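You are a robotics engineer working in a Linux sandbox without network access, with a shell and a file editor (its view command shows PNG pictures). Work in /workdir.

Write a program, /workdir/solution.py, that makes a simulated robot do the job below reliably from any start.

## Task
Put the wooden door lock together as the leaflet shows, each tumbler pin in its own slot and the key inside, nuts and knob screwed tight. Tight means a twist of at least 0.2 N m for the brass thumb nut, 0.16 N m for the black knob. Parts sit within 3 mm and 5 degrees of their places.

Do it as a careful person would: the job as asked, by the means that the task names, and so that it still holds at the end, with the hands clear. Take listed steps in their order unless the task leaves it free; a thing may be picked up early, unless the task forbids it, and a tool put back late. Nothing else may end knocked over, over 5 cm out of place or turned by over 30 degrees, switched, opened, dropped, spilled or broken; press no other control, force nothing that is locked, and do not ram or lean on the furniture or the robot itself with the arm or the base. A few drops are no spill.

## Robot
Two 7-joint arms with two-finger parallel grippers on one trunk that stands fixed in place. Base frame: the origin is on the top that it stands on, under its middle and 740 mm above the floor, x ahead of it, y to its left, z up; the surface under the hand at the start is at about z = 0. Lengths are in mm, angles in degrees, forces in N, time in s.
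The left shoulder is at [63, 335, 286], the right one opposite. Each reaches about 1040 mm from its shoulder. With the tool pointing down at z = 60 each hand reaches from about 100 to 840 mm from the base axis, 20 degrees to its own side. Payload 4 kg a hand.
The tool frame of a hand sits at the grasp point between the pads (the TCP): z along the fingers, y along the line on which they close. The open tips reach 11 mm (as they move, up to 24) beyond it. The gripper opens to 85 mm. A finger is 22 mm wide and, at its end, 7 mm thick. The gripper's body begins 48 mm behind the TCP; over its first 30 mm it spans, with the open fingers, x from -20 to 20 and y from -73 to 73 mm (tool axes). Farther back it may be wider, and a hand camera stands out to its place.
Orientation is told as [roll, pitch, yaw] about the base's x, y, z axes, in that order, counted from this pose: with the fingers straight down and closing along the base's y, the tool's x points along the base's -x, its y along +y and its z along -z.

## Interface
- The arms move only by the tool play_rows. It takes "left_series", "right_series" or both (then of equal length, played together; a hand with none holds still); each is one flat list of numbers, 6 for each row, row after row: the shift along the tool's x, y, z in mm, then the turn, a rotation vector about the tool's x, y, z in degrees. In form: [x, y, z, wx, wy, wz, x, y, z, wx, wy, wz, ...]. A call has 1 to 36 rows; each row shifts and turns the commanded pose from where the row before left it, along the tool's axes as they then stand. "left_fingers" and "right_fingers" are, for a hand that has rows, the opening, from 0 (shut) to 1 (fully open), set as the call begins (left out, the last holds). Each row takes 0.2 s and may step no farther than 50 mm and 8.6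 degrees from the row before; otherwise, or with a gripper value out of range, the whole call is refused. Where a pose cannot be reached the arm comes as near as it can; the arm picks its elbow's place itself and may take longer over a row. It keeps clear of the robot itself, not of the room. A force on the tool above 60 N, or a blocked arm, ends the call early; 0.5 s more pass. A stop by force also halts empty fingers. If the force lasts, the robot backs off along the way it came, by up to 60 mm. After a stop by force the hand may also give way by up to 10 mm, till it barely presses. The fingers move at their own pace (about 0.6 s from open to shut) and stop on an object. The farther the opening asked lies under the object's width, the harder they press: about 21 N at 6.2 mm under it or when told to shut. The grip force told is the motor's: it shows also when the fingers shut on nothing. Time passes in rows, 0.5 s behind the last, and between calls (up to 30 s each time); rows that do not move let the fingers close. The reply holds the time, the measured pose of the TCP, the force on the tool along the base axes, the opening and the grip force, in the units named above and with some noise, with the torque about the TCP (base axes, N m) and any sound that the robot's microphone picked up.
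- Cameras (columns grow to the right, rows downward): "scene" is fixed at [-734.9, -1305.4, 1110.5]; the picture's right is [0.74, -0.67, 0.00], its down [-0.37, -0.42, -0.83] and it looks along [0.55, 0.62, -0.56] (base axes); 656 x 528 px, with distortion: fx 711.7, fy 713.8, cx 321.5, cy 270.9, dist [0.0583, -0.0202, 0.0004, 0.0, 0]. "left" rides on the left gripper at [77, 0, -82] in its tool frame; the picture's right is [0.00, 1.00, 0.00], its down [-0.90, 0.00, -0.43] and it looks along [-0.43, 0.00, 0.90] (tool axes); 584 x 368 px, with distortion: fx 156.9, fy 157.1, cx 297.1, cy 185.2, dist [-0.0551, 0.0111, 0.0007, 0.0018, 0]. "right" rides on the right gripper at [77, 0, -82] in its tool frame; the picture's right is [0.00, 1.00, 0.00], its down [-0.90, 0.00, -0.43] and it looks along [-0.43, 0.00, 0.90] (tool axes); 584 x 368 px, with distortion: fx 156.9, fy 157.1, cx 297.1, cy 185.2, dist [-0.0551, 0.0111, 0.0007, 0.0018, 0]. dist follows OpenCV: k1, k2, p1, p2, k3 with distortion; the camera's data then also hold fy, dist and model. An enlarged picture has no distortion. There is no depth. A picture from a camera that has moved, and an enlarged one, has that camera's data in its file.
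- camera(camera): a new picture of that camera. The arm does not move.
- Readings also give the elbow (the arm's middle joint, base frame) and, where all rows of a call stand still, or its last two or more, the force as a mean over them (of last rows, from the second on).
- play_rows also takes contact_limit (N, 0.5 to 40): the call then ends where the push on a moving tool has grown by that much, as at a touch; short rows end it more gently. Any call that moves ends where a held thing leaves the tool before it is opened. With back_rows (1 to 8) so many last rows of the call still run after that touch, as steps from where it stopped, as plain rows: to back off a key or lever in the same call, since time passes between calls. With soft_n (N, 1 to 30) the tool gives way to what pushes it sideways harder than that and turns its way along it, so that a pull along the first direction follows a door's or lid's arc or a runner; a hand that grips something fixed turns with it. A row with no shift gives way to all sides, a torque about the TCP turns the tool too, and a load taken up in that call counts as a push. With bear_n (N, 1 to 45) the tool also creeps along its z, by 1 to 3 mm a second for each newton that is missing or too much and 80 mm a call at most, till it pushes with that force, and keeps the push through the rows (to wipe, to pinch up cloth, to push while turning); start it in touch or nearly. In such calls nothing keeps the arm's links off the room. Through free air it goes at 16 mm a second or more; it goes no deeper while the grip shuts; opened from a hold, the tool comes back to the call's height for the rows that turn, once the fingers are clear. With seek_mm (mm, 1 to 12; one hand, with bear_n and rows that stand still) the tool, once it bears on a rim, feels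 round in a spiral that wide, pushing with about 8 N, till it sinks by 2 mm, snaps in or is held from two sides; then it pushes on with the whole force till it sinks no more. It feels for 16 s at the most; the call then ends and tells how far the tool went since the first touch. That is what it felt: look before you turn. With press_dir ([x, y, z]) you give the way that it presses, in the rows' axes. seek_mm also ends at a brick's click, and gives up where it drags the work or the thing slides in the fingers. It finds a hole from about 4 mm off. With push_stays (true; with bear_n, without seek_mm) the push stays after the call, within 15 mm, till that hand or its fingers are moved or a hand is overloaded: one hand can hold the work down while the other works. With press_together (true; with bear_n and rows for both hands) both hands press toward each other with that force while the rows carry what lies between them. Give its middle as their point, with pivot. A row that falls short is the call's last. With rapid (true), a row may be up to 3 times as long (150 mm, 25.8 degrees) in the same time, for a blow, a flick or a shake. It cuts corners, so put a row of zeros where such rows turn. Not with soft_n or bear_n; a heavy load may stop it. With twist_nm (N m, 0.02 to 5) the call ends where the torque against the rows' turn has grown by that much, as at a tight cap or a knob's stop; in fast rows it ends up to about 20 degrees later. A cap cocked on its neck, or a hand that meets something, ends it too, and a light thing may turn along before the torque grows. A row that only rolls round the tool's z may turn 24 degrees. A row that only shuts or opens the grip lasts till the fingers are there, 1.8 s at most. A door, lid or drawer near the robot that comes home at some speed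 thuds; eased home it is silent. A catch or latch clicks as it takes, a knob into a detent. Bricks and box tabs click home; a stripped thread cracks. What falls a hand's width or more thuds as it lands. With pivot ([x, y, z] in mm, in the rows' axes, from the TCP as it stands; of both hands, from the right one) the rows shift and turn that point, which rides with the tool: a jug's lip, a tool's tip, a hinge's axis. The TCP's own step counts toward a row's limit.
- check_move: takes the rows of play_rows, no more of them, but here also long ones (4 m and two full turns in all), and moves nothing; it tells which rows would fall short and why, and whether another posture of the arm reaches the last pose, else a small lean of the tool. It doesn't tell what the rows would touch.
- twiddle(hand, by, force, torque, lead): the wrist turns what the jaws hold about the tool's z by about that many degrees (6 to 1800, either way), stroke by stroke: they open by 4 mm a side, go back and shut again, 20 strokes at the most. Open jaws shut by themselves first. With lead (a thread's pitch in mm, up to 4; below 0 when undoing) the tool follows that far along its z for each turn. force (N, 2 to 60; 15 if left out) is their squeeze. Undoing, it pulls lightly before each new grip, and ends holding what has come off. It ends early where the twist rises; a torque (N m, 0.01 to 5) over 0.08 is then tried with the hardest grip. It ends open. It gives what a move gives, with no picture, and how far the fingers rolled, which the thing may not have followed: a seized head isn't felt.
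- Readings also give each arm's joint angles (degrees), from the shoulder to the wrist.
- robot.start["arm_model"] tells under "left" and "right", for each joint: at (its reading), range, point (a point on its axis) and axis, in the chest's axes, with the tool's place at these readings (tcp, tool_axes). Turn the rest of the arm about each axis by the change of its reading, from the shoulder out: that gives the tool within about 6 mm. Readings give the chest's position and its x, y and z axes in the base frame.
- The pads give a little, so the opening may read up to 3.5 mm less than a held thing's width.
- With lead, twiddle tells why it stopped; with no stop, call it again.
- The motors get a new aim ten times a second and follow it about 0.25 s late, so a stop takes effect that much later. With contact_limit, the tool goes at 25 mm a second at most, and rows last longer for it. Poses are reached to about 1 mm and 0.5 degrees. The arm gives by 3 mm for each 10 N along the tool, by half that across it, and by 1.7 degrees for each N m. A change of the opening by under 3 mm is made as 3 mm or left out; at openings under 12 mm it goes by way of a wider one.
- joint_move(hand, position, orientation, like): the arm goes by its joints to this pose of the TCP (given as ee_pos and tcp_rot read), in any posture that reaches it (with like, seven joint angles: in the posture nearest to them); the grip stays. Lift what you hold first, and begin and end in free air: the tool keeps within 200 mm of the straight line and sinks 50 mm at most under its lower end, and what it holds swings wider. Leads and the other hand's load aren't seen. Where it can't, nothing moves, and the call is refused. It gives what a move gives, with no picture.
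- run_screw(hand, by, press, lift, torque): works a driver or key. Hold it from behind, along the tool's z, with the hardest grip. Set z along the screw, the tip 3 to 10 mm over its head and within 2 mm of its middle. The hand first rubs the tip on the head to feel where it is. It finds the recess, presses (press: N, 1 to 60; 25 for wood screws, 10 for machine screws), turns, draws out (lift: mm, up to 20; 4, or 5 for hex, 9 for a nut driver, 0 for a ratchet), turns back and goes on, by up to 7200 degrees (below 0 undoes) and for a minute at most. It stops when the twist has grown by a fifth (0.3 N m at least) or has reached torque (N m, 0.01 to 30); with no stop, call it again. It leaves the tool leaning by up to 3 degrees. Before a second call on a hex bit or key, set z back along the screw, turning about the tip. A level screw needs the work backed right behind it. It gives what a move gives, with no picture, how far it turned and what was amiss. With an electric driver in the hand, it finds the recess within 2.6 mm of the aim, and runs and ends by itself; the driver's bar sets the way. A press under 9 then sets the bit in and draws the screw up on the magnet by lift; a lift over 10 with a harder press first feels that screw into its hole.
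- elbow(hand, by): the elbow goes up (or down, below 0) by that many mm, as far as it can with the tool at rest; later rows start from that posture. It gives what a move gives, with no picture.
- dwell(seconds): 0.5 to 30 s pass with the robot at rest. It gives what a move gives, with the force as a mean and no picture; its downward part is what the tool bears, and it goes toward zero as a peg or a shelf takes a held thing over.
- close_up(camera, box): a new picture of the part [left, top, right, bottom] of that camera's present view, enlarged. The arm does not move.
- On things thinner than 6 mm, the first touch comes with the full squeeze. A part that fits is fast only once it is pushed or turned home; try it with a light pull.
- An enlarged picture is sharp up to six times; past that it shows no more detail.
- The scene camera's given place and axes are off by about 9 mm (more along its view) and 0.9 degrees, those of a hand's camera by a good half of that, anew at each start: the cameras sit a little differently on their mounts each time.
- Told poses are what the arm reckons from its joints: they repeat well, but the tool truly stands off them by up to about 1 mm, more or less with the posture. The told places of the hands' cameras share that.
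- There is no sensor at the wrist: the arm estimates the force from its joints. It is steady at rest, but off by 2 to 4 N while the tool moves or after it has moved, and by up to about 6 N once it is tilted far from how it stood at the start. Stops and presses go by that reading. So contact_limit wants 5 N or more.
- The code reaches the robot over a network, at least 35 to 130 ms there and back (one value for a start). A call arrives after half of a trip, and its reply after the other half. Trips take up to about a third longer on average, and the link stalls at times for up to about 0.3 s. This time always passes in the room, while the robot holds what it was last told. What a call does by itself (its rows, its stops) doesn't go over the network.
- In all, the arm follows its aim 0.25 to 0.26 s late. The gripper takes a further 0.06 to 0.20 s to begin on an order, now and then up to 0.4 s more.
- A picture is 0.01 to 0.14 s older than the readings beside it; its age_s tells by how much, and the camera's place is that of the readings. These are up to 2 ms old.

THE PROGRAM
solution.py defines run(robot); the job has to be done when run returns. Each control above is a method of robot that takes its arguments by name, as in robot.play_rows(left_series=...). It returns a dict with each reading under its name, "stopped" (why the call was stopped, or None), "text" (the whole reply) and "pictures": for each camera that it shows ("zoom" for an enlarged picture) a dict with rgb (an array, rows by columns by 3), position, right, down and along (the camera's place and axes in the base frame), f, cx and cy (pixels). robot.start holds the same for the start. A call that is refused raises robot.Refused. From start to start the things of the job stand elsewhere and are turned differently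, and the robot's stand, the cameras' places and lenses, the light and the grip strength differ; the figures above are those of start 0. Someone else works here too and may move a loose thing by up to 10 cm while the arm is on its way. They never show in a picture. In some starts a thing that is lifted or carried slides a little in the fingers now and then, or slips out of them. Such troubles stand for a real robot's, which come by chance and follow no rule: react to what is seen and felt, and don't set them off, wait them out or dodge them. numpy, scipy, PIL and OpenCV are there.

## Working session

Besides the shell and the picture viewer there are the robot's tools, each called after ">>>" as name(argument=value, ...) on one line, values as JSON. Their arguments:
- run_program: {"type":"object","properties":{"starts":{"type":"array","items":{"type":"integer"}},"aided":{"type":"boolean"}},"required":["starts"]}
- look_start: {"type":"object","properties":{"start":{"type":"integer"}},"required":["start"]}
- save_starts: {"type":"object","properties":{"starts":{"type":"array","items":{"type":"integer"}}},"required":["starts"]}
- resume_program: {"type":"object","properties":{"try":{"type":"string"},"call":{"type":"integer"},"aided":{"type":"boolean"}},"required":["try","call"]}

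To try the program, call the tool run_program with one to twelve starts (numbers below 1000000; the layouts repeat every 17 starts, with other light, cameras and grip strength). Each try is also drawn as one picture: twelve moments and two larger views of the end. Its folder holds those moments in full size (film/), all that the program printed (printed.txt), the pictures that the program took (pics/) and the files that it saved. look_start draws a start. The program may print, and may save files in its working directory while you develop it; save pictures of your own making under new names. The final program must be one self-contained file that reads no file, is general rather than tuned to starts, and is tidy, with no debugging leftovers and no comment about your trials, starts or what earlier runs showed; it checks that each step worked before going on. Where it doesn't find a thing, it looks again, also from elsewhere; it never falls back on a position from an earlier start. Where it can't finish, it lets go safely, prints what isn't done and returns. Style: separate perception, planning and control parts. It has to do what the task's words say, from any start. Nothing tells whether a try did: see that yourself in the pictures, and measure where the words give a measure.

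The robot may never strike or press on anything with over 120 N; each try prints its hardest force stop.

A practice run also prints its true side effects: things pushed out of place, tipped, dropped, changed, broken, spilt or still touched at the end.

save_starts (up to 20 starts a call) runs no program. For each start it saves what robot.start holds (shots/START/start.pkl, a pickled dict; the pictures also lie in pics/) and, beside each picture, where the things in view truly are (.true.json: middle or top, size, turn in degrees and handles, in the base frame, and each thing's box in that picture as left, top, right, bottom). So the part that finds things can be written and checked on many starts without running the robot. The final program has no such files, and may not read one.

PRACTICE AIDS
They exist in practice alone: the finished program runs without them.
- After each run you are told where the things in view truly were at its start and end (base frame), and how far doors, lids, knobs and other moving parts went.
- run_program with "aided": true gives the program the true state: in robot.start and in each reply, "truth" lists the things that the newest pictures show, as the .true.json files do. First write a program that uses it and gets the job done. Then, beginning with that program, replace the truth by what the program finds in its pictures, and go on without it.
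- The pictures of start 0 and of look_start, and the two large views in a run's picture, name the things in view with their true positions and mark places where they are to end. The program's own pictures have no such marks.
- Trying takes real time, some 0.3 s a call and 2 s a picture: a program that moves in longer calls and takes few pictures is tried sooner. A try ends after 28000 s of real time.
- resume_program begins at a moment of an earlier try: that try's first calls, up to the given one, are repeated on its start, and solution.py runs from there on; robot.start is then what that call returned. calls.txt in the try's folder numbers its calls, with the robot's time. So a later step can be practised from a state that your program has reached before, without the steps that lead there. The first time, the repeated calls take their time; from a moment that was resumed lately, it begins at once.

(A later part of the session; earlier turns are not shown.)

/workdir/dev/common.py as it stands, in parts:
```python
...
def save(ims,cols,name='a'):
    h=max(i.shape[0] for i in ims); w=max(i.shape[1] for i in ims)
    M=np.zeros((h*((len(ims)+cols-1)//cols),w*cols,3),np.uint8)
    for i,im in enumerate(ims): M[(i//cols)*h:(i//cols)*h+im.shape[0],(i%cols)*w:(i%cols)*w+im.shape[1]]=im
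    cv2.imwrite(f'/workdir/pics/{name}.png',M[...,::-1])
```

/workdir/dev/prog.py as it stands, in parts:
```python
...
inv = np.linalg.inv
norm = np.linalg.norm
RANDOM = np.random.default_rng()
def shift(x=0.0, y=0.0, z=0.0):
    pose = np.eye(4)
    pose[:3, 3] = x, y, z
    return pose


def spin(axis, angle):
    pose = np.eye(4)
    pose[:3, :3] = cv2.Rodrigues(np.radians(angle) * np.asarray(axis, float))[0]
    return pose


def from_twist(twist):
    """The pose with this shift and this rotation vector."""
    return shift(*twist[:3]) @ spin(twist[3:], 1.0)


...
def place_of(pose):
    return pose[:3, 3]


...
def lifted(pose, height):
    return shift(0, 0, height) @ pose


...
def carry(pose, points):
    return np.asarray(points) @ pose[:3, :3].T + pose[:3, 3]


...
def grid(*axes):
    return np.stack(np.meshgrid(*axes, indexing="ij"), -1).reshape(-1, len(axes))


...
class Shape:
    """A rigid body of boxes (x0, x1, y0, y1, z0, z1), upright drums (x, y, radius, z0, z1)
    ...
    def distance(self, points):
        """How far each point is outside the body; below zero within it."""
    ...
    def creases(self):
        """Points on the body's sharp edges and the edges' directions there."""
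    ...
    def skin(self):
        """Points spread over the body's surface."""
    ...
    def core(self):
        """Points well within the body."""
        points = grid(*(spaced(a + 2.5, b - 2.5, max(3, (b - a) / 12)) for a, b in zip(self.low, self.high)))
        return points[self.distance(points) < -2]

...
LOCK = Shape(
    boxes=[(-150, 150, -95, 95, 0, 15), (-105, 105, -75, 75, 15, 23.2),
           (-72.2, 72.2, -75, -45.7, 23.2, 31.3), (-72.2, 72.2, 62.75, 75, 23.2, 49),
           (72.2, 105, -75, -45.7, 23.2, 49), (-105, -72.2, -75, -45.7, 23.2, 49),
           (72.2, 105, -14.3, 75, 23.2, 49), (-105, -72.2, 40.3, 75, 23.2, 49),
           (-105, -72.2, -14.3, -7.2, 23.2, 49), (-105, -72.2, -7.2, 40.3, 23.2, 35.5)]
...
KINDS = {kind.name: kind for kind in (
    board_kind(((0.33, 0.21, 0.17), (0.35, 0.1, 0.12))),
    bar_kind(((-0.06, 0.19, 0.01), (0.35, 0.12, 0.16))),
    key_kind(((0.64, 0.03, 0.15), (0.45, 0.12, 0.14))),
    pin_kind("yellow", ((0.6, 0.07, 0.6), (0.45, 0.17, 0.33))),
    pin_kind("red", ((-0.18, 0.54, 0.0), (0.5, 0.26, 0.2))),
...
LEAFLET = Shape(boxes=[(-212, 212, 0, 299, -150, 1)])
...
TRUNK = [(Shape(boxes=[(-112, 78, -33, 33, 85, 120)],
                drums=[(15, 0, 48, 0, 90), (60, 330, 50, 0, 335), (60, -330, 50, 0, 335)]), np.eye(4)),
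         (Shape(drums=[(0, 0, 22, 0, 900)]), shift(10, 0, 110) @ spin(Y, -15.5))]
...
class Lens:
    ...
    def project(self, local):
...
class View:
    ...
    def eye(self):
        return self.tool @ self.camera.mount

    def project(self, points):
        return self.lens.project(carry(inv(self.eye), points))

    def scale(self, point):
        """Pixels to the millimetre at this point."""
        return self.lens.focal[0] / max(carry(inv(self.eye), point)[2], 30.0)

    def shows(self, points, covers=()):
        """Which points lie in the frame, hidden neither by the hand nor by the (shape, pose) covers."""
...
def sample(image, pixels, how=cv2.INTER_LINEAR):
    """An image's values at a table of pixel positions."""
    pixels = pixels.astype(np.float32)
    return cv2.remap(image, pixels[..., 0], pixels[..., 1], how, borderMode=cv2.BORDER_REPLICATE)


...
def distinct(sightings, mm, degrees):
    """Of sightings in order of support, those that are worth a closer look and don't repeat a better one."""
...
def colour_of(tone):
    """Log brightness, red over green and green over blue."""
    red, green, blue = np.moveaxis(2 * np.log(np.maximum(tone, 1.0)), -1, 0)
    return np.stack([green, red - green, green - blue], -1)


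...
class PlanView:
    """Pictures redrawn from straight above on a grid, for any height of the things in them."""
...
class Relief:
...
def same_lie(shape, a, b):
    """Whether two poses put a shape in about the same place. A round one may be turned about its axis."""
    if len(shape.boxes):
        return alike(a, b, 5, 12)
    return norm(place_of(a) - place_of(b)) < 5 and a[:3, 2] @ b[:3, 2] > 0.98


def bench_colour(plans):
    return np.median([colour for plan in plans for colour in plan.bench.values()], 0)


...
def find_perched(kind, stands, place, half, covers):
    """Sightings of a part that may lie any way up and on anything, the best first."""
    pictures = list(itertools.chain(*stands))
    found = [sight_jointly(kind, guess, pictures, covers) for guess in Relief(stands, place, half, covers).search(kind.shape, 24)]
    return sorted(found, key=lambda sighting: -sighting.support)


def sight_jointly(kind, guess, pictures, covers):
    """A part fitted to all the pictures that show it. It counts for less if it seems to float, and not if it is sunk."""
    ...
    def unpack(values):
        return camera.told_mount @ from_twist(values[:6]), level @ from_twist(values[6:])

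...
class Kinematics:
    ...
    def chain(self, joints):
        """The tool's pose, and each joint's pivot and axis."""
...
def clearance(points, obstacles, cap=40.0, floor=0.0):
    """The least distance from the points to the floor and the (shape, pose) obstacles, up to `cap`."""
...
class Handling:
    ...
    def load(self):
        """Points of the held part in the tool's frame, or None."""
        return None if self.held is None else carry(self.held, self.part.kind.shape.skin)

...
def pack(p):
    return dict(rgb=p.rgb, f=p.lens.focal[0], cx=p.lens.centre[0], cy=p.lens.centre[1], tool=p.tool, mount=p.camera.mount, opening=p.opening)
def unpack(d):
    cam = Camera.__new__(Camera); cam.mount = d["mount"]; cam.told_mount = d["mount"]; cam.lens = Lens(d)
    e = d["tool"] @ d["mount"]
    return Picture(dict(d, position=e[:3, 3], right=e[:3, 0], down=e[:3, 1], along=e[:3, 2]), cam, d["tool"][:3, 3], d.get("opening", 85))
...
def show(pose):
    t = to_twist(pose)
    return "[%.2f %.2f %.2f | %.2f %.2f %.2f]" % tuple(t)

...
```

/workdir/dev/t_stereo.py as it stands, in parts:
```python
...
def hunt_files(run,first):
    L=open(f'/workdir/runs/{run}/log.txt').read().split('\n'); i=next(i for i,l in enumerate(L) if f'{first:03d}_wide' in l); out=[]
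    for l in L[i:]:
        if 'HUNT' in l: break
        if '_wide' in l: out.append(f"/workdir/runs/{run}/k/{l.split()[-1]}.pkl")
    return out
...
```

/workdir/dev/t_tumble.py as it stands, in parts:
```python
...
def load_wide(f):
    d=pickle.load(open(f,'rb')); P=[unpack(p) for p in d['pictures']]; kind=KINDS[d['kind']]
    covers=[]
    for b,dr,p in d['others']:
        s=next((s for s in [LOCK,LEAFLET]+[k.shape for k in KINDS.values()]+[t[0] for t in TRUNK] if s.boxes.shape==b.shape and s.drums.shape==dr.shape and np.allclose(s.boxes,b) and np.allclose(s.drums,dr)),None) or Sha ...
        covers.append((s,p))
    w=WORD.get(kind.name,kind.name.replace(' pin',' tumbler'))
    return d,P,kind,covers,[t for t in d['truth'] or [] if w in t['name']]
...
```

```bash
cd /workdir/dev; cat > synth.py <<'EOF'
from t_stereo import *
def hunts():
    out=[]
    for d in sorted(glob.glob('/workdir/runs/02[2-9]*')):
        cur=[]
        for l in open(d+'/log.txt'):
            if '_wide' in l: cur.append(f"{d}/k/{l.split()[-1]}.pkl")
            elif ' perch ' in l or 'HUNT' in l or 'SETBACK' in l or 'PLAN' in l:
                if len(cur)>=3: out.append(cur[:3])
                cur=[]
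    return out
if __name__=='__main__':
    for i,h in enumerate(hunts()):
        d,P,kind,covers,T=load_wide(h[0]); D=[pickle.load(open(f,'rb')) for f in h]
        if any(norm(x['place']-d['place'])>1 for x in D): continue
        lock=covers[0][1]; at=carry(inv(lock),d['place']); 
        n=sum(norm(p[:2,3]-lock[:2,3])<150 for s,p in covers[1:])
        if norm(at[:2])<200: print(i,h[0][14:],kind.name,at.round(),d['reach'],'on lock',n,[len(x['pictures']) for x in D])
EOF
python3 synth.py
```

```text
0 022_start20/k/005_wide.pkl bar [ -9. -22. 164.] 170 on lock 2 [4, 4, 4]
1 022_start20/k/036_wide.pkl bar [ 12. -29.  29.] 170 on lock 2 [4, 4, 4]
2 022_start20/k/066_wide.pkl bar [ 12. -30.  30.] 170 on lock 2 [4, 4, 4]
3 022_start20/k/089_wide.pkl bar [-0. -0.  0.] 220 on lock 2 [4, 4, 4]
4 022_start20/k/116_wide.pkl bar [-0. -0.  0.] 220 on lock 2 [4, 4, 4]
5 022_start20/k/142_wide.pkl bar [-0. -0.  0.] 220 on lock 2 [4, 4, 4]
6 022_start20/k/164_wide.pkl bar [-0. -0.  0.] 220 on lock 2 [4, 4, 4]
7 022_start20/k/194_wide.pkl bar [ 12. -30.  30.] 170 on lock 2 [4, 4, 4]
8 022_start20/k/224_wide.pkl bar [ 12. -31.  30.] 170 on lock 2 [4, 4, 4]
9 022_start20/k/245_wide.pkl bar [-0. -0.  0.] 220 on lock 2 [4, 4, 4]
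10 022_start20/k/274_wide.pkl bar [ 12. -31.  31.] 170 on lock 2 [4, 4, 4]
11 022_start20/k/302_wide.pkl bar [ 12. -32.  30.] 170 on lock 2 [4, 4, 4]
12 022_start20/k/323_wide.pkl bar [-0. -0.  0.] 220 on lock 2 [4, 4, 4]
13 022_start20/k/352_wide.pkl bar [ 12. -33.  30.] 170 on lock 2 [4, 4, 4]
14 022_start20/k/375_wide.pkl bar [-0. -0.  0.] 220 on lock 2 [4, 4, 4]
15 022_start20/k/399_wide.pkl bar [ 12. -31.  30.] 170 on lock 2 [4, 4, 4]
16 022_start20/k/430_wide.pkl bar [-0. -0.  0.] 220 on lock 2 [4, 4, 4]
17 022_start20/k/460_wide.pkl bar [ 12. -31.  30.] 170 on lock 2 [4, 4, 4]
18 022_start20/k/506_wide.pkl bar [ 10. -30.  23.] 170 on lock 2 [4, 4, 4]
19 022_start22/k/134_wide.pkl front board [103. -34. 179.] 170 on lock 8 [4, 4, 4]
20 022_start22/k/163_wide.pkl front board [0. 0. 0.] 220 on lock 8 [4, 4, 4]
21 022_start22/k/182_wide.pkl front board [0. 0. 0.] 220 on lock 8 [4, 4, 4]
22 022_start22/k/200_wide.pkl front board [0. 0. 0.] 220 on lock 8 [4, 4, 4]
23 022_start22/k/216_wide.pkl front board [0. 0. 0.] 220 on lock 8 [4, 4, 4]
24 022_start22/k/242_wide.pkl front board [0. 0. 0.] 220 on lock 8 [4, 4, 4]
25 022_start22/k/265_wide.pkl front board [0. 0. 0.] 220 on lock 8 [4, 4, 4]
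26 022_start22/k/293_wide.pkl front board [0. 0. 0.] 220 on lock 8 [4, 4, 4]
27 022_start22/k/314_wide.pkl front board [0. 0. 0.] 220 on lock 8 [4, 4, 4]
28 022_start22/k/338_wide.pkl front board [0. 0. 0.] 220 on lock 8 [4, 4, 4]
29 022_start22/k/365_wide.pkl front board [0. 0. 0.] 220 on lock 8 [4, 4, 4]
30 022_start22/k/386_wide.pkl front board [0. 0. 0.] 220 on lock 8 [4, 4, 4]
31 022_start22/k/414_wide.pkl front board [0. 0. 0.] 220 on lock 8 [4, 4, 4]
32 022_start22/k/436_wide.pkl front board [0. 0. 0.] 220 on lock 8 [4, 4, 4]
33 022_start22/k/453_wide.pkl front board [0. 0. 0.] 220 on lock 8 [4, 4, 4]
34 022_start22/k/480_wide.pkl front board [0. 0. 0.] 220 on lock 8 [4, 4, 4]
35 022_start22/k/502_wide.pkl front board [0. 0. 0.] 220 on lock 8 [4, 4, 4]
36 022_start22/k/527_wide.pkl front board [0. 0. 0.] 220 on lock 8 [4, 4, 4]
37 022_start22/k/549_wide.pkl front board [0. 0. 0.] 220 on lock 8 [4, 4, 4]
38 022_start22/k/579_wide.pkl front board [0. 0. 0.] 220 on lock 8 [4, 4, 4]
39 022_start22/k/600_wide.pkl front board [0. 0. 0.] 220 on lock 8 [4, 4, 4]
40 022_start22/k/625_wide.pkl front board [0. 0. 0.] 220 on lock 8 [4, 4, 4]
41 022_start22/k/649_wide.pkl front board [0. 0. 0.] 220 on lock 8 [4, 4, 4]
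42 022_start22/k/668_wide.pkl front board [0. 0. 0.] 220 on lock 8 [4, 4, 4]
43 022_start22/k/686_wide.pkl front board [0. 0. 0.] 220 on lock 8 [4, 4, 4]
44 022_start22/k/705_wide.pkl front board [0. 0. 0.] 220 on lock 8 [4, 4, 4]
45 022_start22/k/724_wide.pkl front board [0. 0. 0.] 220 on lock 8 [4, 4, 4]
46 022_start22/k/749_wide.pkl front board [0. 0. 0.] 220 on lock 8 [4, 4, 4]
47 022_start22/k/774_wide.pkl front board [0. 0. 0.] 220 on lock 8 [4, 4, 4]
48 022_start22/k/800_wide.pkl front board [0. 0. 0.] 220 on lock 8 [4, 4, 4]
49 022_start22/k/825_wide.pkl front board [0. 0. 0.] 220 on lock 8 [4, 4, 4]
50 022_start22/k/849_wide.pkl front board [0. 0. 0.] 220 on lock 8 [4, 4, 4]
51 022_start22/k/876_wide.pkl front board [0. 0. 0.] 220 on lock 8 [4, 4, 4]
52 022_start22/k/895_wide.pkl front board [0. 0. 0.] 220 on lock 8 [4, 4, 4]
53 022_start22/k/923_wide.pkl front board [0. 0. 0.] 220 on lock 8 [4, 4, 4]
54 022_start22/k/948_wide.pkl front board [0. 0. 0.] 220 on lock 8 [4, 4, 4]
55 022_start22/k/975_wide.pkl front board [0. 0. 0.] 220 on lock 8 [4, 4, 4]
56 022_start22/k/997_wide.pkl front board [0. 0. 0.] 220 on lock 8 [4, 4, 4]
57 022_start22/k/1020_wide.pkl front board [0. 0. 0.] 220 on lock 8 [4, 4, 4]
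58 022_start22/k/1047_wide.pkl front board [0. 0. 0.] 220 on lock 8 [4, 4, 4]
60 022_start25/k/028_wide.pkl bar [ 0. -0.  0.] 220 on lock 1 [4, 4, 4]
61 022_start25/k/043_wide.pkl bar [ 0. -0.  0.] 220 on lock 1 [4, 4, 4]
62 022_start25/k/061_wide.pkl bar [ 0. -0.  0.] 220 on lock 1 [4, 4, 4]
63 022_start25/k/087_wide.pkl bar [ 0. -0.  0.] 220 on lock 1 [4, 4, 4]
64 022_start25/k/105_wide.pkl bar [ 0. -0.  0.] 220 on lock 1 [4, 4, 4]
65 022_start25/k/127_wide.pkl bar [ 0. -0.  0.] 220 on lock 1 [4, 4, 4]
66 022_start25/k/147_wide.pkl bar [ 0. -0.  0.] 220 on lock 1 [4, 4, 4]
67 022_start25/k/161_wide.pkl bar [ 0. -0.  0.] 220 on lock 1 [4, 4, 4]
68 022_start25/k/178_wide.pkl bar [ 0. -0.  0.] 220 on lock 1 [4, 4, 4]
69 022_start25/k/197_wide.pkl bar [ 0. -0.  0.] 220 on lock 1 [4, 4, 4]
70 022_start25/k/217_wide.pkl bar [ 0. -0.  0.] 220 on lock 1 [4, 4, 4]
71 022_start25/k/238_wide.pkl bar [ 0. -0.  0.] 220 on lock 1 [4, 4, 4]
72 022_start25/k/263_wide.pkl bar [ 0. -0.  0.] 220 on lock 1 [4, 4, 4]
73 022_start25/k/282_wide.pkl bar [ 0. -0.  0.] 220 on lock 1 [4, 4, 4]
74 022_start25/k/297_wide.pkl bar [ 0. -0.  0.] 220 on lock 1 [4, 4, 4]
75 022_start25/k/322_wide.pkl bar [ 0. -0.  0.] 220 on lock 1 [4, 4, 4]
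76 022_start25/k/344_wide.pkl bar [ 0. -0.  0.] 220 on lock 1 [4, 4, 4]
77 022_start25/k/361_wide.pkl bar [ 0. -0.  0.] 220 on lock 1 [4, 4, 4]
78 022_start25/k/381_wide.pkl bar [ 0. -0.  0.] 220 on lock 1 [4, 4, 4]
79 022_start25/k/405_wide.pkl bar [ 0. -0.  0.] 220 on lock 1 [4, 4, 4]
80 022_start25/k/425_wide.pkl bar [ 0. -0.  0.] 220 on lock 1 [4, 4, 4]
81 022_start25/k/447_wide.pkl bar [ 0. -0.  0.] 220 on lock 1 [4, 4, 4]
82 022_start25/k/461_wide.pkl bar [ 0. -0.  0.] 220 on lock 1 [4, 4, 4]
83 022_start25/k/479_wide.pkl bar [ 0. -0.  0.] 220 on lock 1 [4, 4, 4]
84 022_start25/k/504_wide.pkl bar [ 0. -0.  0.] 220 on lock 1 [4, 4, 4]
85 022_start25/k/528_wide.pkl bar [ 0. -0.  0.] 220 on lock 1 [4, 4, 4]
86 022_start25/k/547_wide.pkl bar [ 0. -0.  0.] 220 on lock 1 [4, 4, 4]
87 022_start25/k/566_wide.pkl bar [ 0. -0.  0.] 220 on lock 1 [4, 4, 4]
88 022_start25/k/584_wide.pkl bar [ 0. -0.  0.] 220 on lock 1 [4, 4, 4]
89 022_start25/k/599_wide.pkl bar [ 0. -0.  0.] 220 on lock 1 [4, 4, 4]
90 022_start25/k/617_wide.pkl bar [ 0. -0.  0.] 220 on lock 1 [4, 4, 4]
91 022_start25/k/636_wide.pkl bar [ 0. -0.  0.] 220 on lock 1 [4, 4, 4]
92 022_start25/k/655_wide.pkl bar [ 0. -0.  0.] 220 on lock 1 [4, 4, 4]
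93 022_start25/k/675_wide.pkl bar [ 0. -0.  0.] 220 on lock 1 [4, 4, 4]
94 022_start25/k/696_wide.pkl bar [ 0. -0.  0.] 220 on lock 1 [4, 4, 4]
95 022_start25/k/716_wide.pkl bar [ 0. -0.  0.] 220 on lock 1 [4, 4, 4]
96 022_start25/k/735_wide.pkl bar [ 0. -0.  0.] 220 on lock 1 [4, 4, 4]
99 022_start28/k/056_wide.pkl bar [ 0.  0. -0.] 220 on lock 1 [4, 4, 4]
100 022_start28/k/090_wide.pkl bar [ 0.  0. -0.] 220 on lock 1 [4, 4, 4]
101 022_start28/k/124_wide.pkl bar [ 0.  0. -0.] 220 on lock 1 [4, 4, 4]
102 022_start28/k/154_wide.pkl bar [ 0.  0. -0.] 220 on lock 1 [4, 4, 4]
103 022_start28/k/187_wide.pkl bar [ 0.  0. -0.] 220 on lock 1 [4, 4, 4]
105 022_start28/k/232_wide.pkl bar [ 0.  0. -0.] 220 on lock 1 [4, 4, 4]
107 022_start28/k/286_wide.pkl bar [ 0.  0. -0.] 220 on lock 1 [4, 4, 4]
108 022_start28/k/320_wide.pkl bar [ 0.  0. -0.] 220 on lock 1 [4, 4, 4]
109 022_start28/k/351_wide.pkl bar [ 0.  0. -0.] 220 on lock 1 [4, 4, 4]
110 022_start28/k/379_wide.pkl bar [ 0.  0. -0.] 220 on lock 1 [4, 4, 4]
111 022_start28/k/407_wide.pkl bar [ 0.  0. -0.] 220 on lock 1 [4, 4, 4]
112 022_start28/k/429_wide.pkl bar [ 0.  0. -0.] 220 on lock 1 [4, 4, 4]
113 022_start28/k/454_wide.pkl bar [ 0.  0. -0.] 220 on lock 1 [4, 4, 4]
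114 022_start28/k/481_wide.pkl bar [ 0.  0. -0.] 220 on lock 1 [4, 4, 4]
116 022_start28/k/527_wide.pkl bar [ 0.  0. -0.] 220 on lock 1 [4, 4, 4]
117 022_start28/k/556_wide.pkl bar [ 0.  0. -0.] 220 on lock 1 [4, 4, 4]
118 022_start28/k/583_wide.pkl bar [ 0.  0. -0.] 220 on lock 1 [4, 4, 4]
119 022_start28/k/619_wide.pkl bar [ 0.  0. -0.] 220 on lock 1 [4, 4, 4]
120 022_start28/k/647_wide.pkl bar [ 0.  0. -0.] 220 on lock 1 [4, 4, 4]
122 022_start28/k/692_wide.pkl bar [ 0.  0. -0.] 220 on lock 1 [4, 4, 4]
123 022_start28/k/726_wide.pkl bar [ 0.  0. -0.] 220 on lock 1 [4, 4, 4]
124 022_start28/k/753_wide.pkl bar [ 0.  0. -0.] 220 on lock 1 [4, 4, 4]
125 022_start28/k/777_wide.pkl bar [ 0.  0. -0.] 220 on lock 1 [4, 4, 4]
126 022_start28/k/803_wide.pkl bar [ 0.  0. -0.] 220 on lock 1 [4, 4, 4]
128 022_start28/k/850_wide.pkl bar [ 0.  0. -0.] 220 on lock 1 [4, 4, 4]
129 022_start28/k/878_wide.pkl bar [ 0.  0. -0.] 220 on lock 1 [4, 4, 4]
130 022_start28/k/899_wide.pkl bar [ 0.  0. -0.] 220 on lock 1 [4, 4, 4]
131 022_start32/k/005_wide.pkl bar [ -9.  -5. 165.] 170 on lock 2 [4, 4, 4]
132 022_start32/k/018_wide.pkl bar [0. 0. 0.] 220 on lock 2 [4, 4, 4]
133 022_start32/k/038_wide.pkl bar [0. 0. 0.] 220 on lock 2 [4, 4, 4]
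134 022_start32/k/061_wide.pkl bar [0. 0. 0.] 220 on lock 2 [4, 4, 4]
135 022_start32/k/080_wide.pkl bar [0. 0. 0.] 220 on lock 2 [4, 4, 4]
136 022_start32/k/099_wide.pkl bar [0. 0. 0.] 220 on lock 2 [4, 4, 4]
137 022_start32/k/116_wide.pkl bar [0. 0. 0.] 220 on lock 2 [4, 4, 4]
138 022_start32/k/137_wide.pkl bar [0. 0. 0.] 220 on lock 2 [4, 4, 4]
139 022_start32/k/157_wide.pkl bar [0. 0. 0.] 220 on lock 2 [4, 4, 4]
140 022_start32/k/177_wide.pkl bar [0. 0. 0.] 220 on lock 2 [4, 4, 4]
141 022_start32/k/191_wide.pkl bar [0. 0. 0.] 220 on lock 2 [4, 4, 4]
142 022_start32/k/211_wide.pkl bar [0. 0. 0.] 220 on lock 2 [4, 4, 4]
143 022_start32/k/230_wide.pkl bar [0. 0. 0.] 220 on lock 2 [4, 4, 4]
144 022_start32/k/247_wide.pkl bar [0. 0. 0.] 220 on lock 2 [4, 4, 4]
145 022_start32/k/266_wide.pkl bar [0. 0. 0.] 220 on lock 2 [4, 4, 4]
146 022_start32/k/283_wide.pkl bar [0. 0. 0.] 220 on lock 2 [4, 4, 4]
147 022_start32/k/307_wide.pkl bar [-58.  45.  56.] 170 on lock 2 [4, 4, 4]
148 022_start32/k/320_wide.pkl bar [0. 0. 0.] 220 on lock 2 [4, 4, 4]
149 022_start32/k/337_wide.pkl bar [0. 0. 0.] 220 on lock 2 [4, 4, 4]
150 022_start32/k/357_wide.pkl bar [0. 0. 0.] 220 on lock 2 [4, 4, 4]
151 022_start32/k/372_wide.pkl bar [0. 0. 0.] 220 on lock 2 [4, 4, 4]
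152 022_start32/k/390_wide.pkl bar [0. 0. 0.] 220 on lock 2 [4, 4, 4]
153 022_start32/k/407_wide.pkl bar [0. 0. 0.] 220 on lock 2 [4, 4, 4]
154 022_start32/k/425_wide.pkl bar [0. 0. 0.] 220 on lock 2 [4, 4, 4]
155 022_start32/k/446_wide.pkl bar [0. 0. 0.] 220 on lock 2 [4, 4, 4]
156 022_start32/k/469_wide.pkl bar [0. 0. 0.] 220 on lock 2 [4, 4, 4]
157 022_start32/k/485_wide.pkl bar [0. 0. 0.] 220 on lock 2 [4, 4, 4]
158 022_start32/k/505_wide.pkl bar [0. 0. 0.] 220 on lock 2 [4, 4, 4]
159 022_start32/k/526_wide.pkl bar [0. 0. 0.] 220 on lock 2 [4, 4, 4]
160 022_start32/k/544_wide.pkl bar [0. 0. 0.] 220 on lock 2 [4, 4, 4]
161 022_start32/k/565_wide.pkl bar [0. 0. 0.] 220 on lock 2 [4, 4, 4]
162 022_start32/k/587_wide.pkl bar [0. 0. 0.] 220 on lock 2 [4, 4, 4]
163 022_start32/k/605_wide.pkl bar [0. 0. 0.] 220 on lock 2 [4, 4, 4]
164 022_start32/k/623_wide.pkl bar [0. 0. 0.] 220 on lock 2 [4, 4, 4]
165 022_start32/k/642_wide.pkl bar [0. 0. 0.] 220 on lock 2 [4, 4, 4]
166 022_start32/k/660_wide.pkl bar [0. 0. 0.] 220 on lock 2 [4, 4, 4]
167 022_start32/k/682_wide.pkl bar [0. 0. 0.] 220 on lock 2 [4, 4, 4]
168 022_start32/k/703_wide.pkl bar [0. 0. 0.] 220 on lock 2 [4, 4, 4]
169 022_start32/k/723_wide.pkl bar [0. 0. 0.] 220 on lock 2 [4, 4, 4]
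170 022_start32/k/741_wide.pkl bar [0. 0. 0.] 220 on lock 2 [4, 4, 4]
171 022_start32/k/760_wide.pkl bar [0. 0. 0.] 220 on lock 2 [4, 4, 4]
172 023_start52/k/014_wide.pkl red pin [-114.   78.  132.] 170 on lock 2 [4, 4, 4]
173 023_start52/k/025_wide.pkl red pin [-128.   46.   29.] 50 on lock 2 [1, 1, 1]
174 023_start52/k/053_wide.pkl cream pin [-24.  51. 199.] 170 on lock 3 [4, 4, 4]
175 023_start52/k/192_wide.pkl nut [-76.  51. 121.] 170 on lock 8 [4, 4, 4]
192 023_start54/k/048_wide.pkl black pin [-27.  68. 141.] 170 on lock 5 [4, 4, 4]
193 023_start54/k/064_wide.pkl black pin [41. 35. 57.] 50 on lock 5 [1, 1, 1]
194 023_start54/k/090_wide.pkl black pin [-181.  -75.   26.] 170 on lock 5 [4, 4, 4]
195 023_start54/k/126_wide.pkl black pin [-150.  -69.   30.] 170 on lock 5 [4, 4, 4]
196 023_start54/k/146_wide.pkl black pin [-144.  -94.   20.] 50 on lock 5 [1, 1, 1]
197 023_start54/k/177_wide.pkl black pin [-157.  -46.   41.] 170 on lock 5 [4, 4, 4]
198 023_start54/k/197_wide.pkl black pin [-145.  -95.   19.] 50 on lock 5 [1, 1, 1]
199 023_start54/k/222_wide.pkl black pin [-143. -108.    9.] 170 on lock 5 [4, 4, 4]
200 023_start54/k/246_wide.pkl black pin [-148. -105.   32.] 170 on lock 5 [4, 4, 4]
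201 023_start54/k/303_wide.pkl black pin [-189.  -55.   37.] 170 on lock 5 [4, 4, 4]
202 023_start54/k/321_wide.pkl black pin [-146. -100.    7.] 50 on lock 5 [1, 1, 1]
203 023_start54/k/361_wide.pkl black pin [-146. -108.   30.] 170 on lock 5 [4, 4, 4]
204 023_start54/k/379_wide.pkl black pin [-146.  -99.   29.] 50 on lock 5 [1, 1, 1]
206 023_start54/k/474_wide.pkl black pin [ 0. -0.  0.] 220 on lock 5 [9, 8, 9]
207 023_start54/k/492_wide.pkl black pin [-152.  -57.   30.] 50 on lock 5 [1, 1, 1]
209 023_start58/k/104_wide.pkl yellow pin [-13. -10. 195.] 170 on lock 6 [4, 4, 4]
```

```bash
cd /workdir/dev; cat >> synth.py <<'EOF'
BACK=[('022_start20',5),('022_start25',28),('022_start28',56),('022_start32',5),('023_start52',14),('023_start52',53),('023_start52',192),('023_start54',48),('023_start54',90),('023_start58',104)]
@functools.cache
def background(i):
    D=[load_wide(f) for f in hunt_files(*BACK[i])[:3]]
    return D[0][0]['place'],[x[1] for x in D],D[0][3]
def drop(kind,covers,place,rng):
    lock=covers[0][1]; sk=np.r_[kind.shape.skin,kind.shape.creases[0]]; near=[c for c in covers if c[0].radius<200 and norm(c[1][:2,3]-lock[:2,3])<400]
    def gap(p): return clearance(carry(p,sk),near)
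    def down(p):
        p=lifted(p,110-carry(p,sk)[:,2].min())
        for _ in range(40):
            g=gap(p)
            if g<0.15: break
            p=lifted(p,-g+0.05)
        return p
    com=kind.shape.core.mean(0)
    while True:
        xy=carry(lock,np.r_[rng.uniform([-165,-105],[165,105]),0])[:2]
        if np.abs(xy-place[:2]).max()<150: break
    p=down(shift(*xy)@spin(Z,rng.uniform(0,360))@kind.rests[rng.integers(len(kind.rests))])
    for it in range(50):
        c=shift(*carry(p,com)); q=down(c@spin(rng.normal(size=3)*(1,1,0),8*0.95**it)@inv(c)@p)
        if carry(q,com)[2]<carry(p,com)[2] and carry(q,com)[2]>carry(p,com)[2]-8: p=q
    return p
def render(kind,pose,pic,covers,colour,gloss):
    shape=kind.shape; px=pic.project(carry(pose,shape.corners)); lo=np.maximum(px.min(0)-2,0).astype(int); hi=np.minimum(px.max(0)+3,pic.lens.size).astype(int)
    rgb=pic.rgb.astype(np.float32)
    if (hi-lo).min()>1 and carry(inv(pic.eye),carry(pose,shape.corners))[:,2].min()>30:
        g=grid(np.arange(lo[1],hi[1]),np.arange(lo[0],hi[0]))[:,::-1]
        rays=np.c_[(g-pic.lens.centre)/pic.lens.focal,np.ones(len(g))]; rays/=norm(rays,axis=1,keepdims=True)
        E=inv(pose)@pic.eye; rays=rays@E[:3,:3].T; t=np.full(len(g),norm(E[:3,3]-shape.middle)-shape.radius); live=np.arange(len(g))
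        hit=np.zeros(len(g),bool)
        for _ in range(60):
            d=shape.distance(E[:3,3]+t[live,None]*rays[live]); t[live]+=d; hit[live[d<0.05]]=True
            live=live[(d>=0.05)&(t[live]<norm(E[:3,3]-shape.middle)+shape.radius)]
            if not len(live): break
        P=E[:3,3]+t[hit,None]*rays[hit]; N=np.stack([shape.distance(P+0.1*a)-shape.distance(P-0.1*a) for a in np.eye(3)],1); N=(N/(norm(N,axis=1,keepdims=True)+1e-9))@pose[:3,:3].T
        W=carry(pose,P); ok=pic.shows(W+0.5*N,covers); shade=0.62+0.38*N[:,2]+0.15*N@(0.7,0.5,0)+gloss*np.sin(N@(RANDOM.normal(size=3)*2)+RANDOM.uniform(0,6))
        col=colour*np.clip(shade,0.25,2)[:,None]-10
        for x,y,r,z in shape.holes: col[(np.hypot(P[:,0]-x,P[:,1]-y)<r)&(abs(P[:,2]-z)<0.3)]*=0.2
        layer=rgb.copy(); m=np.zeros(rgb.shape[:2],np.float32); gg=g[hit][ok]; layer[gg[:,1],gg[:,0]]=col[ok]+RANDOM.normal(size=col[ok].shape)*2.5; m[gg[:,1],gg[:,0]]=1
        rgb*=1-0.25*cv2.GaussianBlur(m,(0,0),6)[...,None]; layer=np.where(m[...,None]>0,layer,rgb)
        w=np.minimum(1,2*cv2.GaussianBlur(m,(0,0),1.0))[...,None]; rgb=w*cv2.GaussianBlur(layer,(0,0),0.8)+(1-w)*rgb
    return unpack(dict(pack(pic),rgb=np.clip(rgb,0,255).astype(np.uint8)))
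def case(i,names=('red pin','black pin','nut','cream pin','knob','yellow pin','key','black pin','nut')):
    rng=np.random.default_rng(i); b=int(rng.integers(len(BACK))); kind=KINDS[names[i%len(names)]]; place,stands,covers=background(b)
    if b==6 and 'pin' in kind.name or b==6 and kind.name=='key': return case(i+1000*len(names),names)
    pose=drop(kind,covers,place,rng)
    bench=bench_colour([PlanView(P,shift(*place[:2]),(-190,-190),(190,190),4.0,covers) for P in stands])
    c=bench+kind.tint[0]+0.35*rng.normal(size=3).clip(-2,2)*kind.tint[1]
    colour=np.exp([c[0]+c[1],c[0],c[0]-c[2]])/256
    return kind,pose,[[render(kind,pose,p,covers,colour,0.45*(kind.name=='nut')) for p in P] for P in stands],place,covers
EOF
sed -i 's/^if __name__==.__main__.:$/if 0:/' synth.py
cat > mksynth.py <<'EOF'
from synth import *
os.makedirs('syn',exist_ok=True); ims=[]
for i in range(int(sys.argv[1]),int(sys.argv[2])):
    kind,pose,stands,place,covers=case(i)
    pickle.dump((kind.name,pose,[[pack(p) for p in P] for P in stands],place,[(s.boxes,s.drums,p) for s,p in covers]),open(f'syn/{i:03d}.pkl','wb'))
    p=max(itertools.chain(*stands),key=lambda p:p.shows(carry(pose,kind.shape.core)).mean()*p.scale(place_of(pose))); ims.append(p.rgb)
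save(ims[:12],4)
EOF
export OMP_NUM_THREADS=1; (time python3 mksynth.py 36 72 ) 2>&1 | grep -v "^$" | head -5 & python3 mksynth.py 0 36; wait
```

```text
real	0m34.430s
user	0m32.732s
sys	0m0.830s
```

View /workdir/pics/a.png

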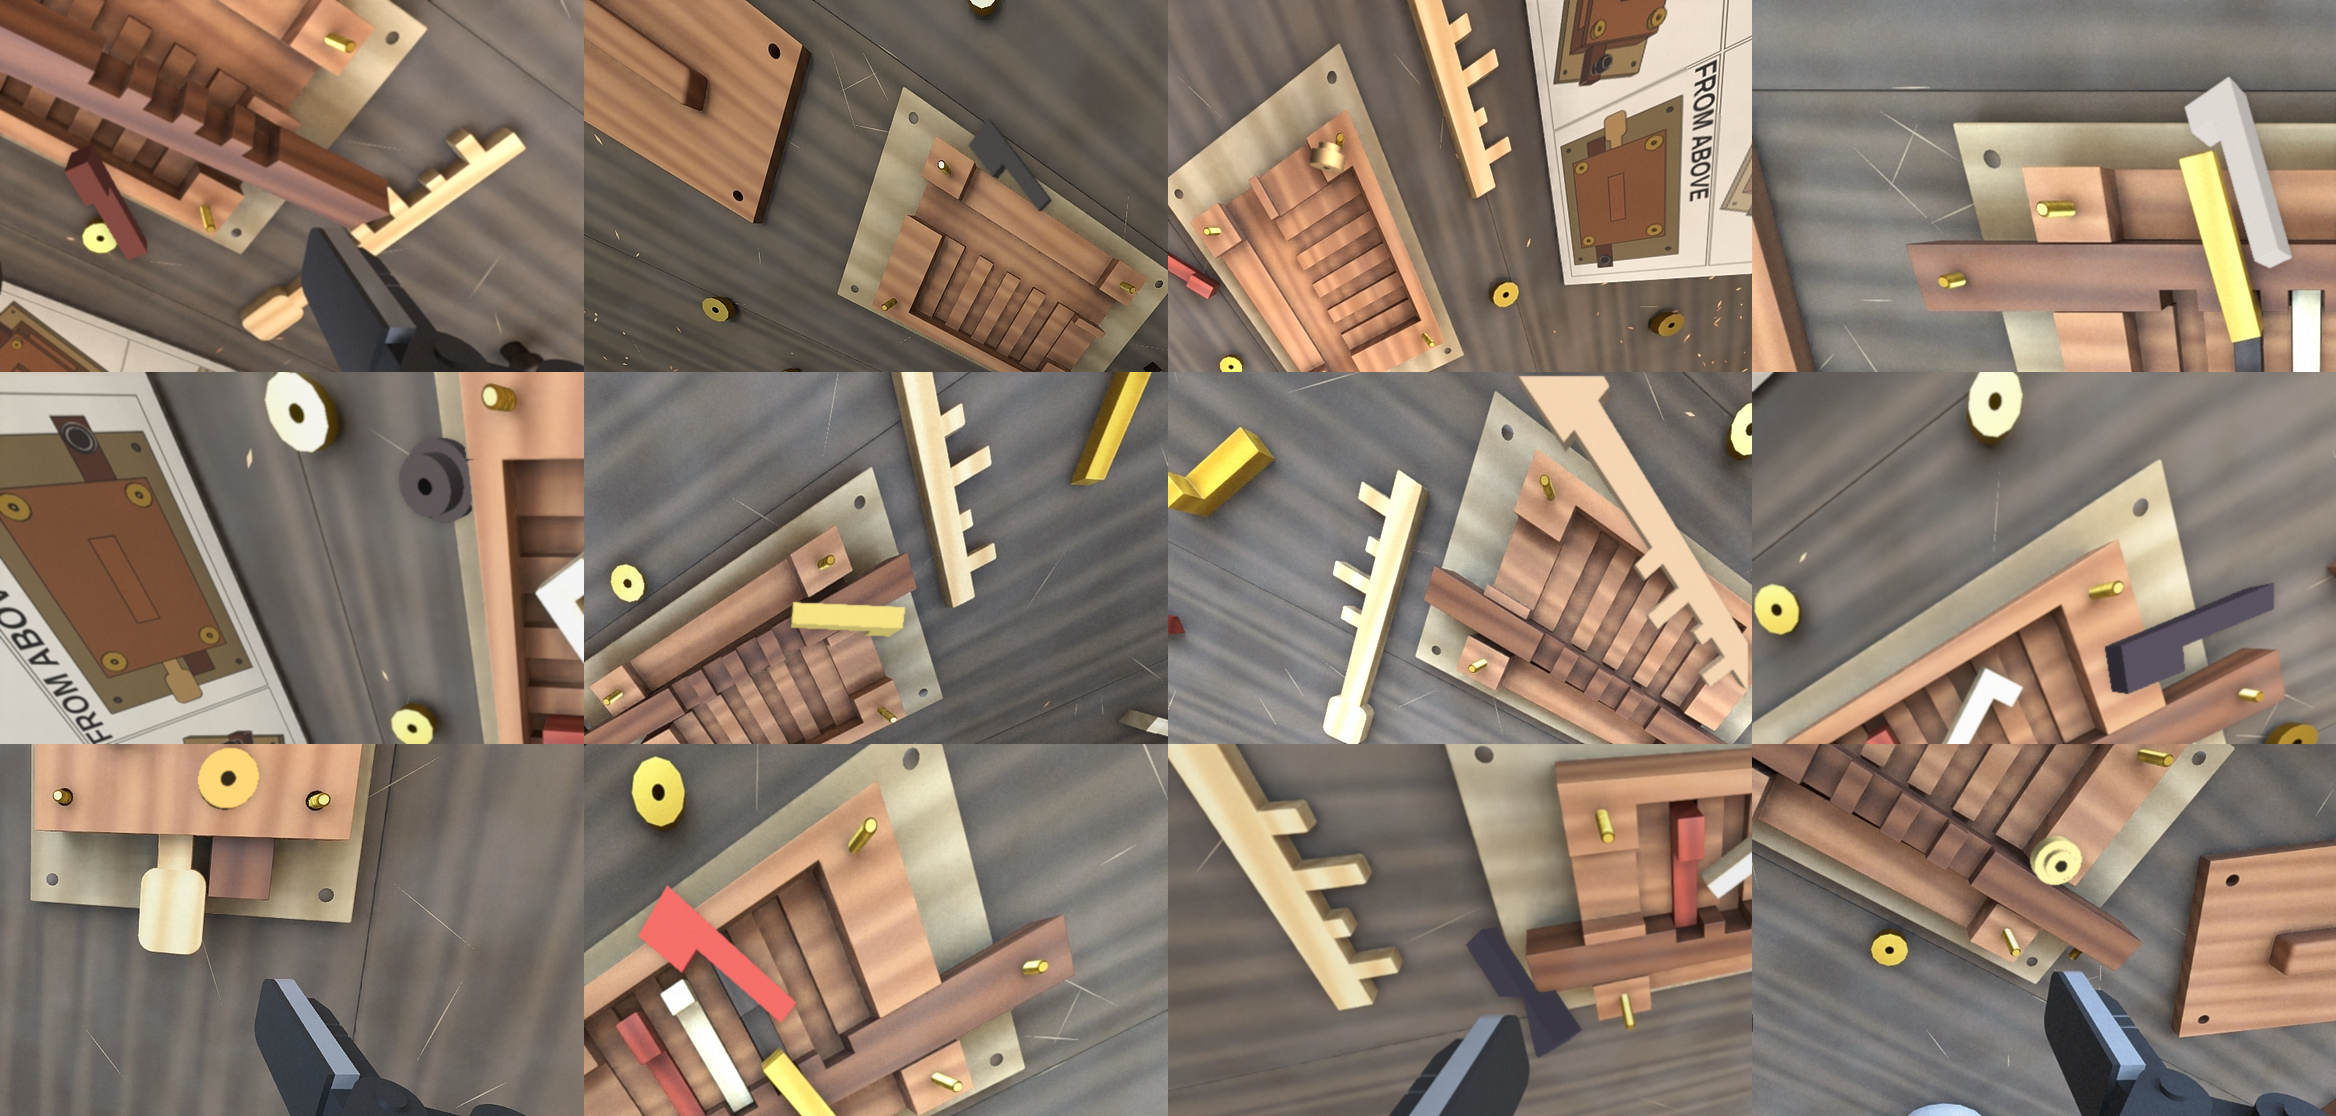

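```bash
cd /workdir/dev; cat > t_syn.py <<'EOF'
from t_stereo import *
def shapes(others):
    return [(next((s for s in [LOCK,LEAFLET]+[k.shape for k in KINDS.values()]+[t[0] for t in TRUNK] if s.boxes.shape==b.shape and s.drums.shape==dr.shape and np.allclose(s.boxes,b) and np.allclose(s.drums,dr)),None) or Shape(b.reshape(-1,6),dr),p) for b,dr,p in others]
def mid(name,c,R): return shift(*c)@R@shift(*-KINDS[name].shape.middle)
REAL={100:('023_start52',192,mid('nut',(541,27,68.5),spin(X,180))),
 101:('023_start54',48,None),102:('023_start52',14,mid('red pin',(461.2,41.6,28.2),from_twist([0,0,0,-0.23,0.71,-27.11]))),
 103:('023_start52',53,mid('cream pin',(592.5,17,39),from_twist([0,0,0,42.65,81.95,-42.99]))),104:('023_start58',104,mid('yellow pin',(303.65,-260.9,48.5),from_twist([0,0,0,112.43,140.11,-0.51]))),
 105:('023_start54',64,None),106:('022_start20',5,None),107:('022_start32',5,None),108:('022_start22',134,None),109:('022_start20',36,None),110:('022_start32',307,None)}
if os.path.exists('/workdir/dev/real.pkl'):
    for k,p in pickle.load(open('/workdir/dev/real.pkl','rb')).items(): REAL[k]=REAL[k][:2]+(p,)
def get(i):
    if i>=100:
        run,k,pose=REAL[i]; D=[load_wide(f) for f in hunt_files(run,k)[:3]]; d,_,kind,covers,T=D[0]
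        return kind,pose,[x[1] for x in D],d['place'],covers,d['reach']
    name,pose,stands,place,others=pickle.load(open(f'/workdir/dev/syn/{i:03d}.pkl','rb'))
    return KINDS[name],pose,[[unpack(p) for p in P] for P in stands],place,shapes(others),170
def cases(args): return [i for a in args for i in (range(*map(int,a.split('-'))) if '-' in a else [int(a)])]
def test(i):
    kind,pose,stands,place,covers,reach=get(i); t0=time.time(); shape=kind.shape
    res=distinct(find_perched(kind,stands,place,reach+shape.radius,covers),5,25)
    if pose is None: return f'{i} {kind.name} '+' '.join(f'{s.support:.2f} {show(s.pose@shift(*shape.middle))}' for s in res[:2])
    rank=next((k for k,s in enumerate(res) if same_lie(shape,s.pose,pose)),-1)
    true=sight_jointly(kind,pose,list(itertools.chain(*stands)),covers).support
    wrong=max([s.support for s in res if not same_lie(shape,s.pose,pose)],default=0)
    near=min([norm(carry(s.pose,shape.middle)-carry(pose,shape.middle)) for s in res],default=999)
    return f'{i} {kind.name.split()[0]} r{rank} true {true:.2f} wrong {wrong:.2f} near {near:.0f} {time.time()-t0:.0f}s'
if __name__=='__main__':
    import multiprocessing as mp
    with mp.Pool(2) as pool: R=pool.map(test,cases(sys.argv[1:]),1)
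    print(*[r for r in R if ' r0 ' not in r],sep='\n'); print('top',sum(' r0 ' in r for r in R),'of',len(R),[r.split()[4]+'/'+r.split()[6] for r in R if ' r0 ' in r][:40])
EOF
export OMP_NUM_THREADS=1; time python3 t_syn.py 0-36 100-111
```

```text
0 red r-1 true 0.96 wrong 0.64 near 155 5s
2 nut r-1 true 0.90 wrong 0.00 near 999 4s
3 cream r-1 true 0.95 wrong 0.62 near 88 5s
5 yellow r-1 true 0.92 wrong 0.39 near 78 6s
6 key r-1 true 0.86 wrong 0.00 near 999 8s
9 red r-1 true 0.94 wrong 0.73 near 54 8s
13 knob r-1 true 0.88 wrong 0.47 near 119 6s
18 red r-1 true 0.89 wrong 0.53 near 125 6s
19 black r-1 true 0.86 wrong 0.75 near 164 10s
20 nut r-1 true 0.94 wrong 0.00 near 999 5s
22 knob r-1 true 0.82 wrong 0.28 near 29 9s
23 yellow r-1 true 0.74 wrong 0.59 near 46 10s
25 black r-1 true 0.96 wrong 0.75 near 188 10s
26 nut r-1 true 0.89 wrong 0.00 near 999 5s
27 red r-1 true 0.84 wrong 0.62 near 39 10s
32 yellow r-1 true 0.90 wrong 0.44 near 5 6s
34 black r-1 true 0.81 wrong 0.65 near 41 10s
100 nut r-1 true 0.85 wrong 0.39 near 229 6s
101 black pin 0.34 [375.13 -181.10 44.01 | -5.96 -156.50 20.21] 0.28 [380.93 -184.29 44.43 | 28.43 177.08 -10.83]
105 black pin 0.39 [366.85 -108.03 43.22 | -126.41 -123.25 7.37] 0.37 [370.71 -101.54 53.43 | -72.45 -54.05 -64.26]
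106 bar 0.84 [309.38 -151.52 38.91 | 68.65 -70.58 -70.44] 0.68 [322.05 -121.92 39.04 | 70.13 68.16 68.01]
107 bar 0.76 [355.33 284.87 55.26 | 107.99 -105.54 -26.68] 0.64 [360.37 315.66 63.20 | 21.90 30.01 88.40]
108 front board 0.85 [829.26 2.03 22.55 | -54.05 -162.88 27.85] 0.42 [829.72 8.13 39.18 | -19.10 5.55 -37.23]
109 bar 0.83 [309.35 -151.41 39.05 | 68.66 -70.49 -70.48] 0.71 [322.07 -121.71 39.41 | 70.20 67.82 68.45]
110 bar 0.83 [355.53 284.70 55.18 | 107.60 -105.26 -27.11] 0.70 [360.72 315.66 62.85 | 22.48 30.14 88.38]
top 22 of 47 ['0.94/0.54', '0.88/0.35', '0.83/0.72', '0.90/0.44', '0.97/0.50', '0.92/0.38', '0.89/0.72', '0.75/0.52', '0.94/0.64', '0.76/0.74', '0.83/0.33', '0.79/0.51', '0.84/0.49', '0.85/0.58', '0.91/0.37', '0.89/0.52', '0.93/0.36', '0.86/0.43', '0.75/0.51', '0.74/0.54', '0.87/0.67', '0.89/0.77']
real	3m29.611s
user	6m28.270s
sys	0m17.209s
```

```bash
cd /workdir/dev; cat > t_tint.py <<'EOF'
from t_syn import *
PL=np.r_[grid(np.arange(-145,146,5.),[-88,88],[15.1]),grid([-140,-125,125,140],np.arange(-90,91,5.),[15.1])]
WD=LOCK.skin[(LOCK.skin[:,2]>20)&(LOCK.skin[:,2]<49.5)]
for i in (100,101,102,103,104,106,107,108):
    kind,pose,stands,place,covers,reach=get(i); plans=[PlanView(P,shift(*place[:2]),(-190,-190),(190,190),4.0,covers) for P in stands]; b=bench_colour(plans); lock=covers[0][1]
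    def col(pts):
        C=np.concatenate([colour_of(sample(p.tone,p.project(pts[m])[None])[0]) for P in stands for p in P if (m:=p.shows(pts,covers)).any()])-b
        return f'{np.median(C,0)} {(np.percentile(C,90,0)-np.percentile(C,10,0))/2}'
    print(i,'b',b,'bench',col(plans[0].places[::5]+0.5*Z),'plate',col(carry(lock,PL)),'wood',col(carry(lock,WD)+0.5*Z))
    if pose is not None:
        pts=carry(pose,kind.shape.core); print('    ',kind.name,col(pts),kind.tint)
EOF
OMP_NUM_THREADS=1 python3 t_tint.py
```

```text
100 b [10.33  0.04  0.05] bench [-0. -0. -0.] [0.11 0.02 0.03] plate [0.38 0.01 0.1 ] [0.25 0.06 0.07] wood [-0.01  0.16  0.15] [0.48 0.14 0.1 ]
     nut [0.67 0.03 0.56] [0.58 0.16 0.52] ((0.5, 0.0, 0.55), (0.8, 0.24, 0.6))
101 b [10.22  0.04  0.07] bench [-0.01  0.    0.  ] [0.18 0.02 0.03] plate [0.5  0.01 0.11] [0.15 0.03 0.04] wood [0.15 0.2  0.15] [0.49 0.12 0.08]
102 b [10.32  0.04  0.04] bench [-0.  0.  0.] [0.14 0.02 0.03] plate [0.41 0.02 0.1 ] [0.26 0.15 0.05] wood [0.14 0.21 0.16] [0.48 0.09 0.07]
     red pin [0.03 0.46 0.01] [0.41 0.13 0.12] ((-0.18, 0.54, 0.0), (0.5, 0.26, 0.2))
103 b [10.29  0.06  0.06] bench [ 0.01 -0.   -0.  ] [0.1  0.02 0.03] plate [0.41 0.01 0.11] [0.15 0.05 0.04] wood [0.15 0.2  0.15] [0.42 0.11 0.07]
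     cream pin [ 0.79 -0.06 -0.06] [0.14 0.02 0.04] ((0.75, -0.05, 0.04), (0.45, 0.14, 0.16))
104 b [10.37  0.03  0.04] bench [-0. -0. -0.] [0.16 0.03 0.04] plate [0.36 0.02 0.11] [0.17 0.03 0.04] wood [-0.    0.2   0.16] [0.46 0.1  0.08]
     yellow pin [ 0.72 -0.    0.53] [0.33 0.11 0.25] ((0.6, 0.07, 0.6), (0.45, 0.17, 0.33))
106 b [10.32  0.03  0.02] bench [-0.  0.  0.] [0.2  0.03 0.04] plate [0.34 0.04 0.12] [0.24 0.11 0.04] wood [-0.02  0.22  0.16] [0.44 0.06 0.06]
107 b [10.23  0.12  0.1 ] bench [0.01 0.   0.  ] [0.2  0.03 0.04] plate [0.34 0.04 0.13] [0.27 0.07 0.06] wood [-0.01  0.23  0.17] [0.47 0.1  0.12]
108 b [10.41  0.06  0.01] bench [0.01 0.   0.  ] [0.34 0.12 0.09] plate [0.24 0.02 0.1 ] [0.36 0.06 0.02] wood [-0.18  0.2   0.15] [0.49 0.07 0.08]
```

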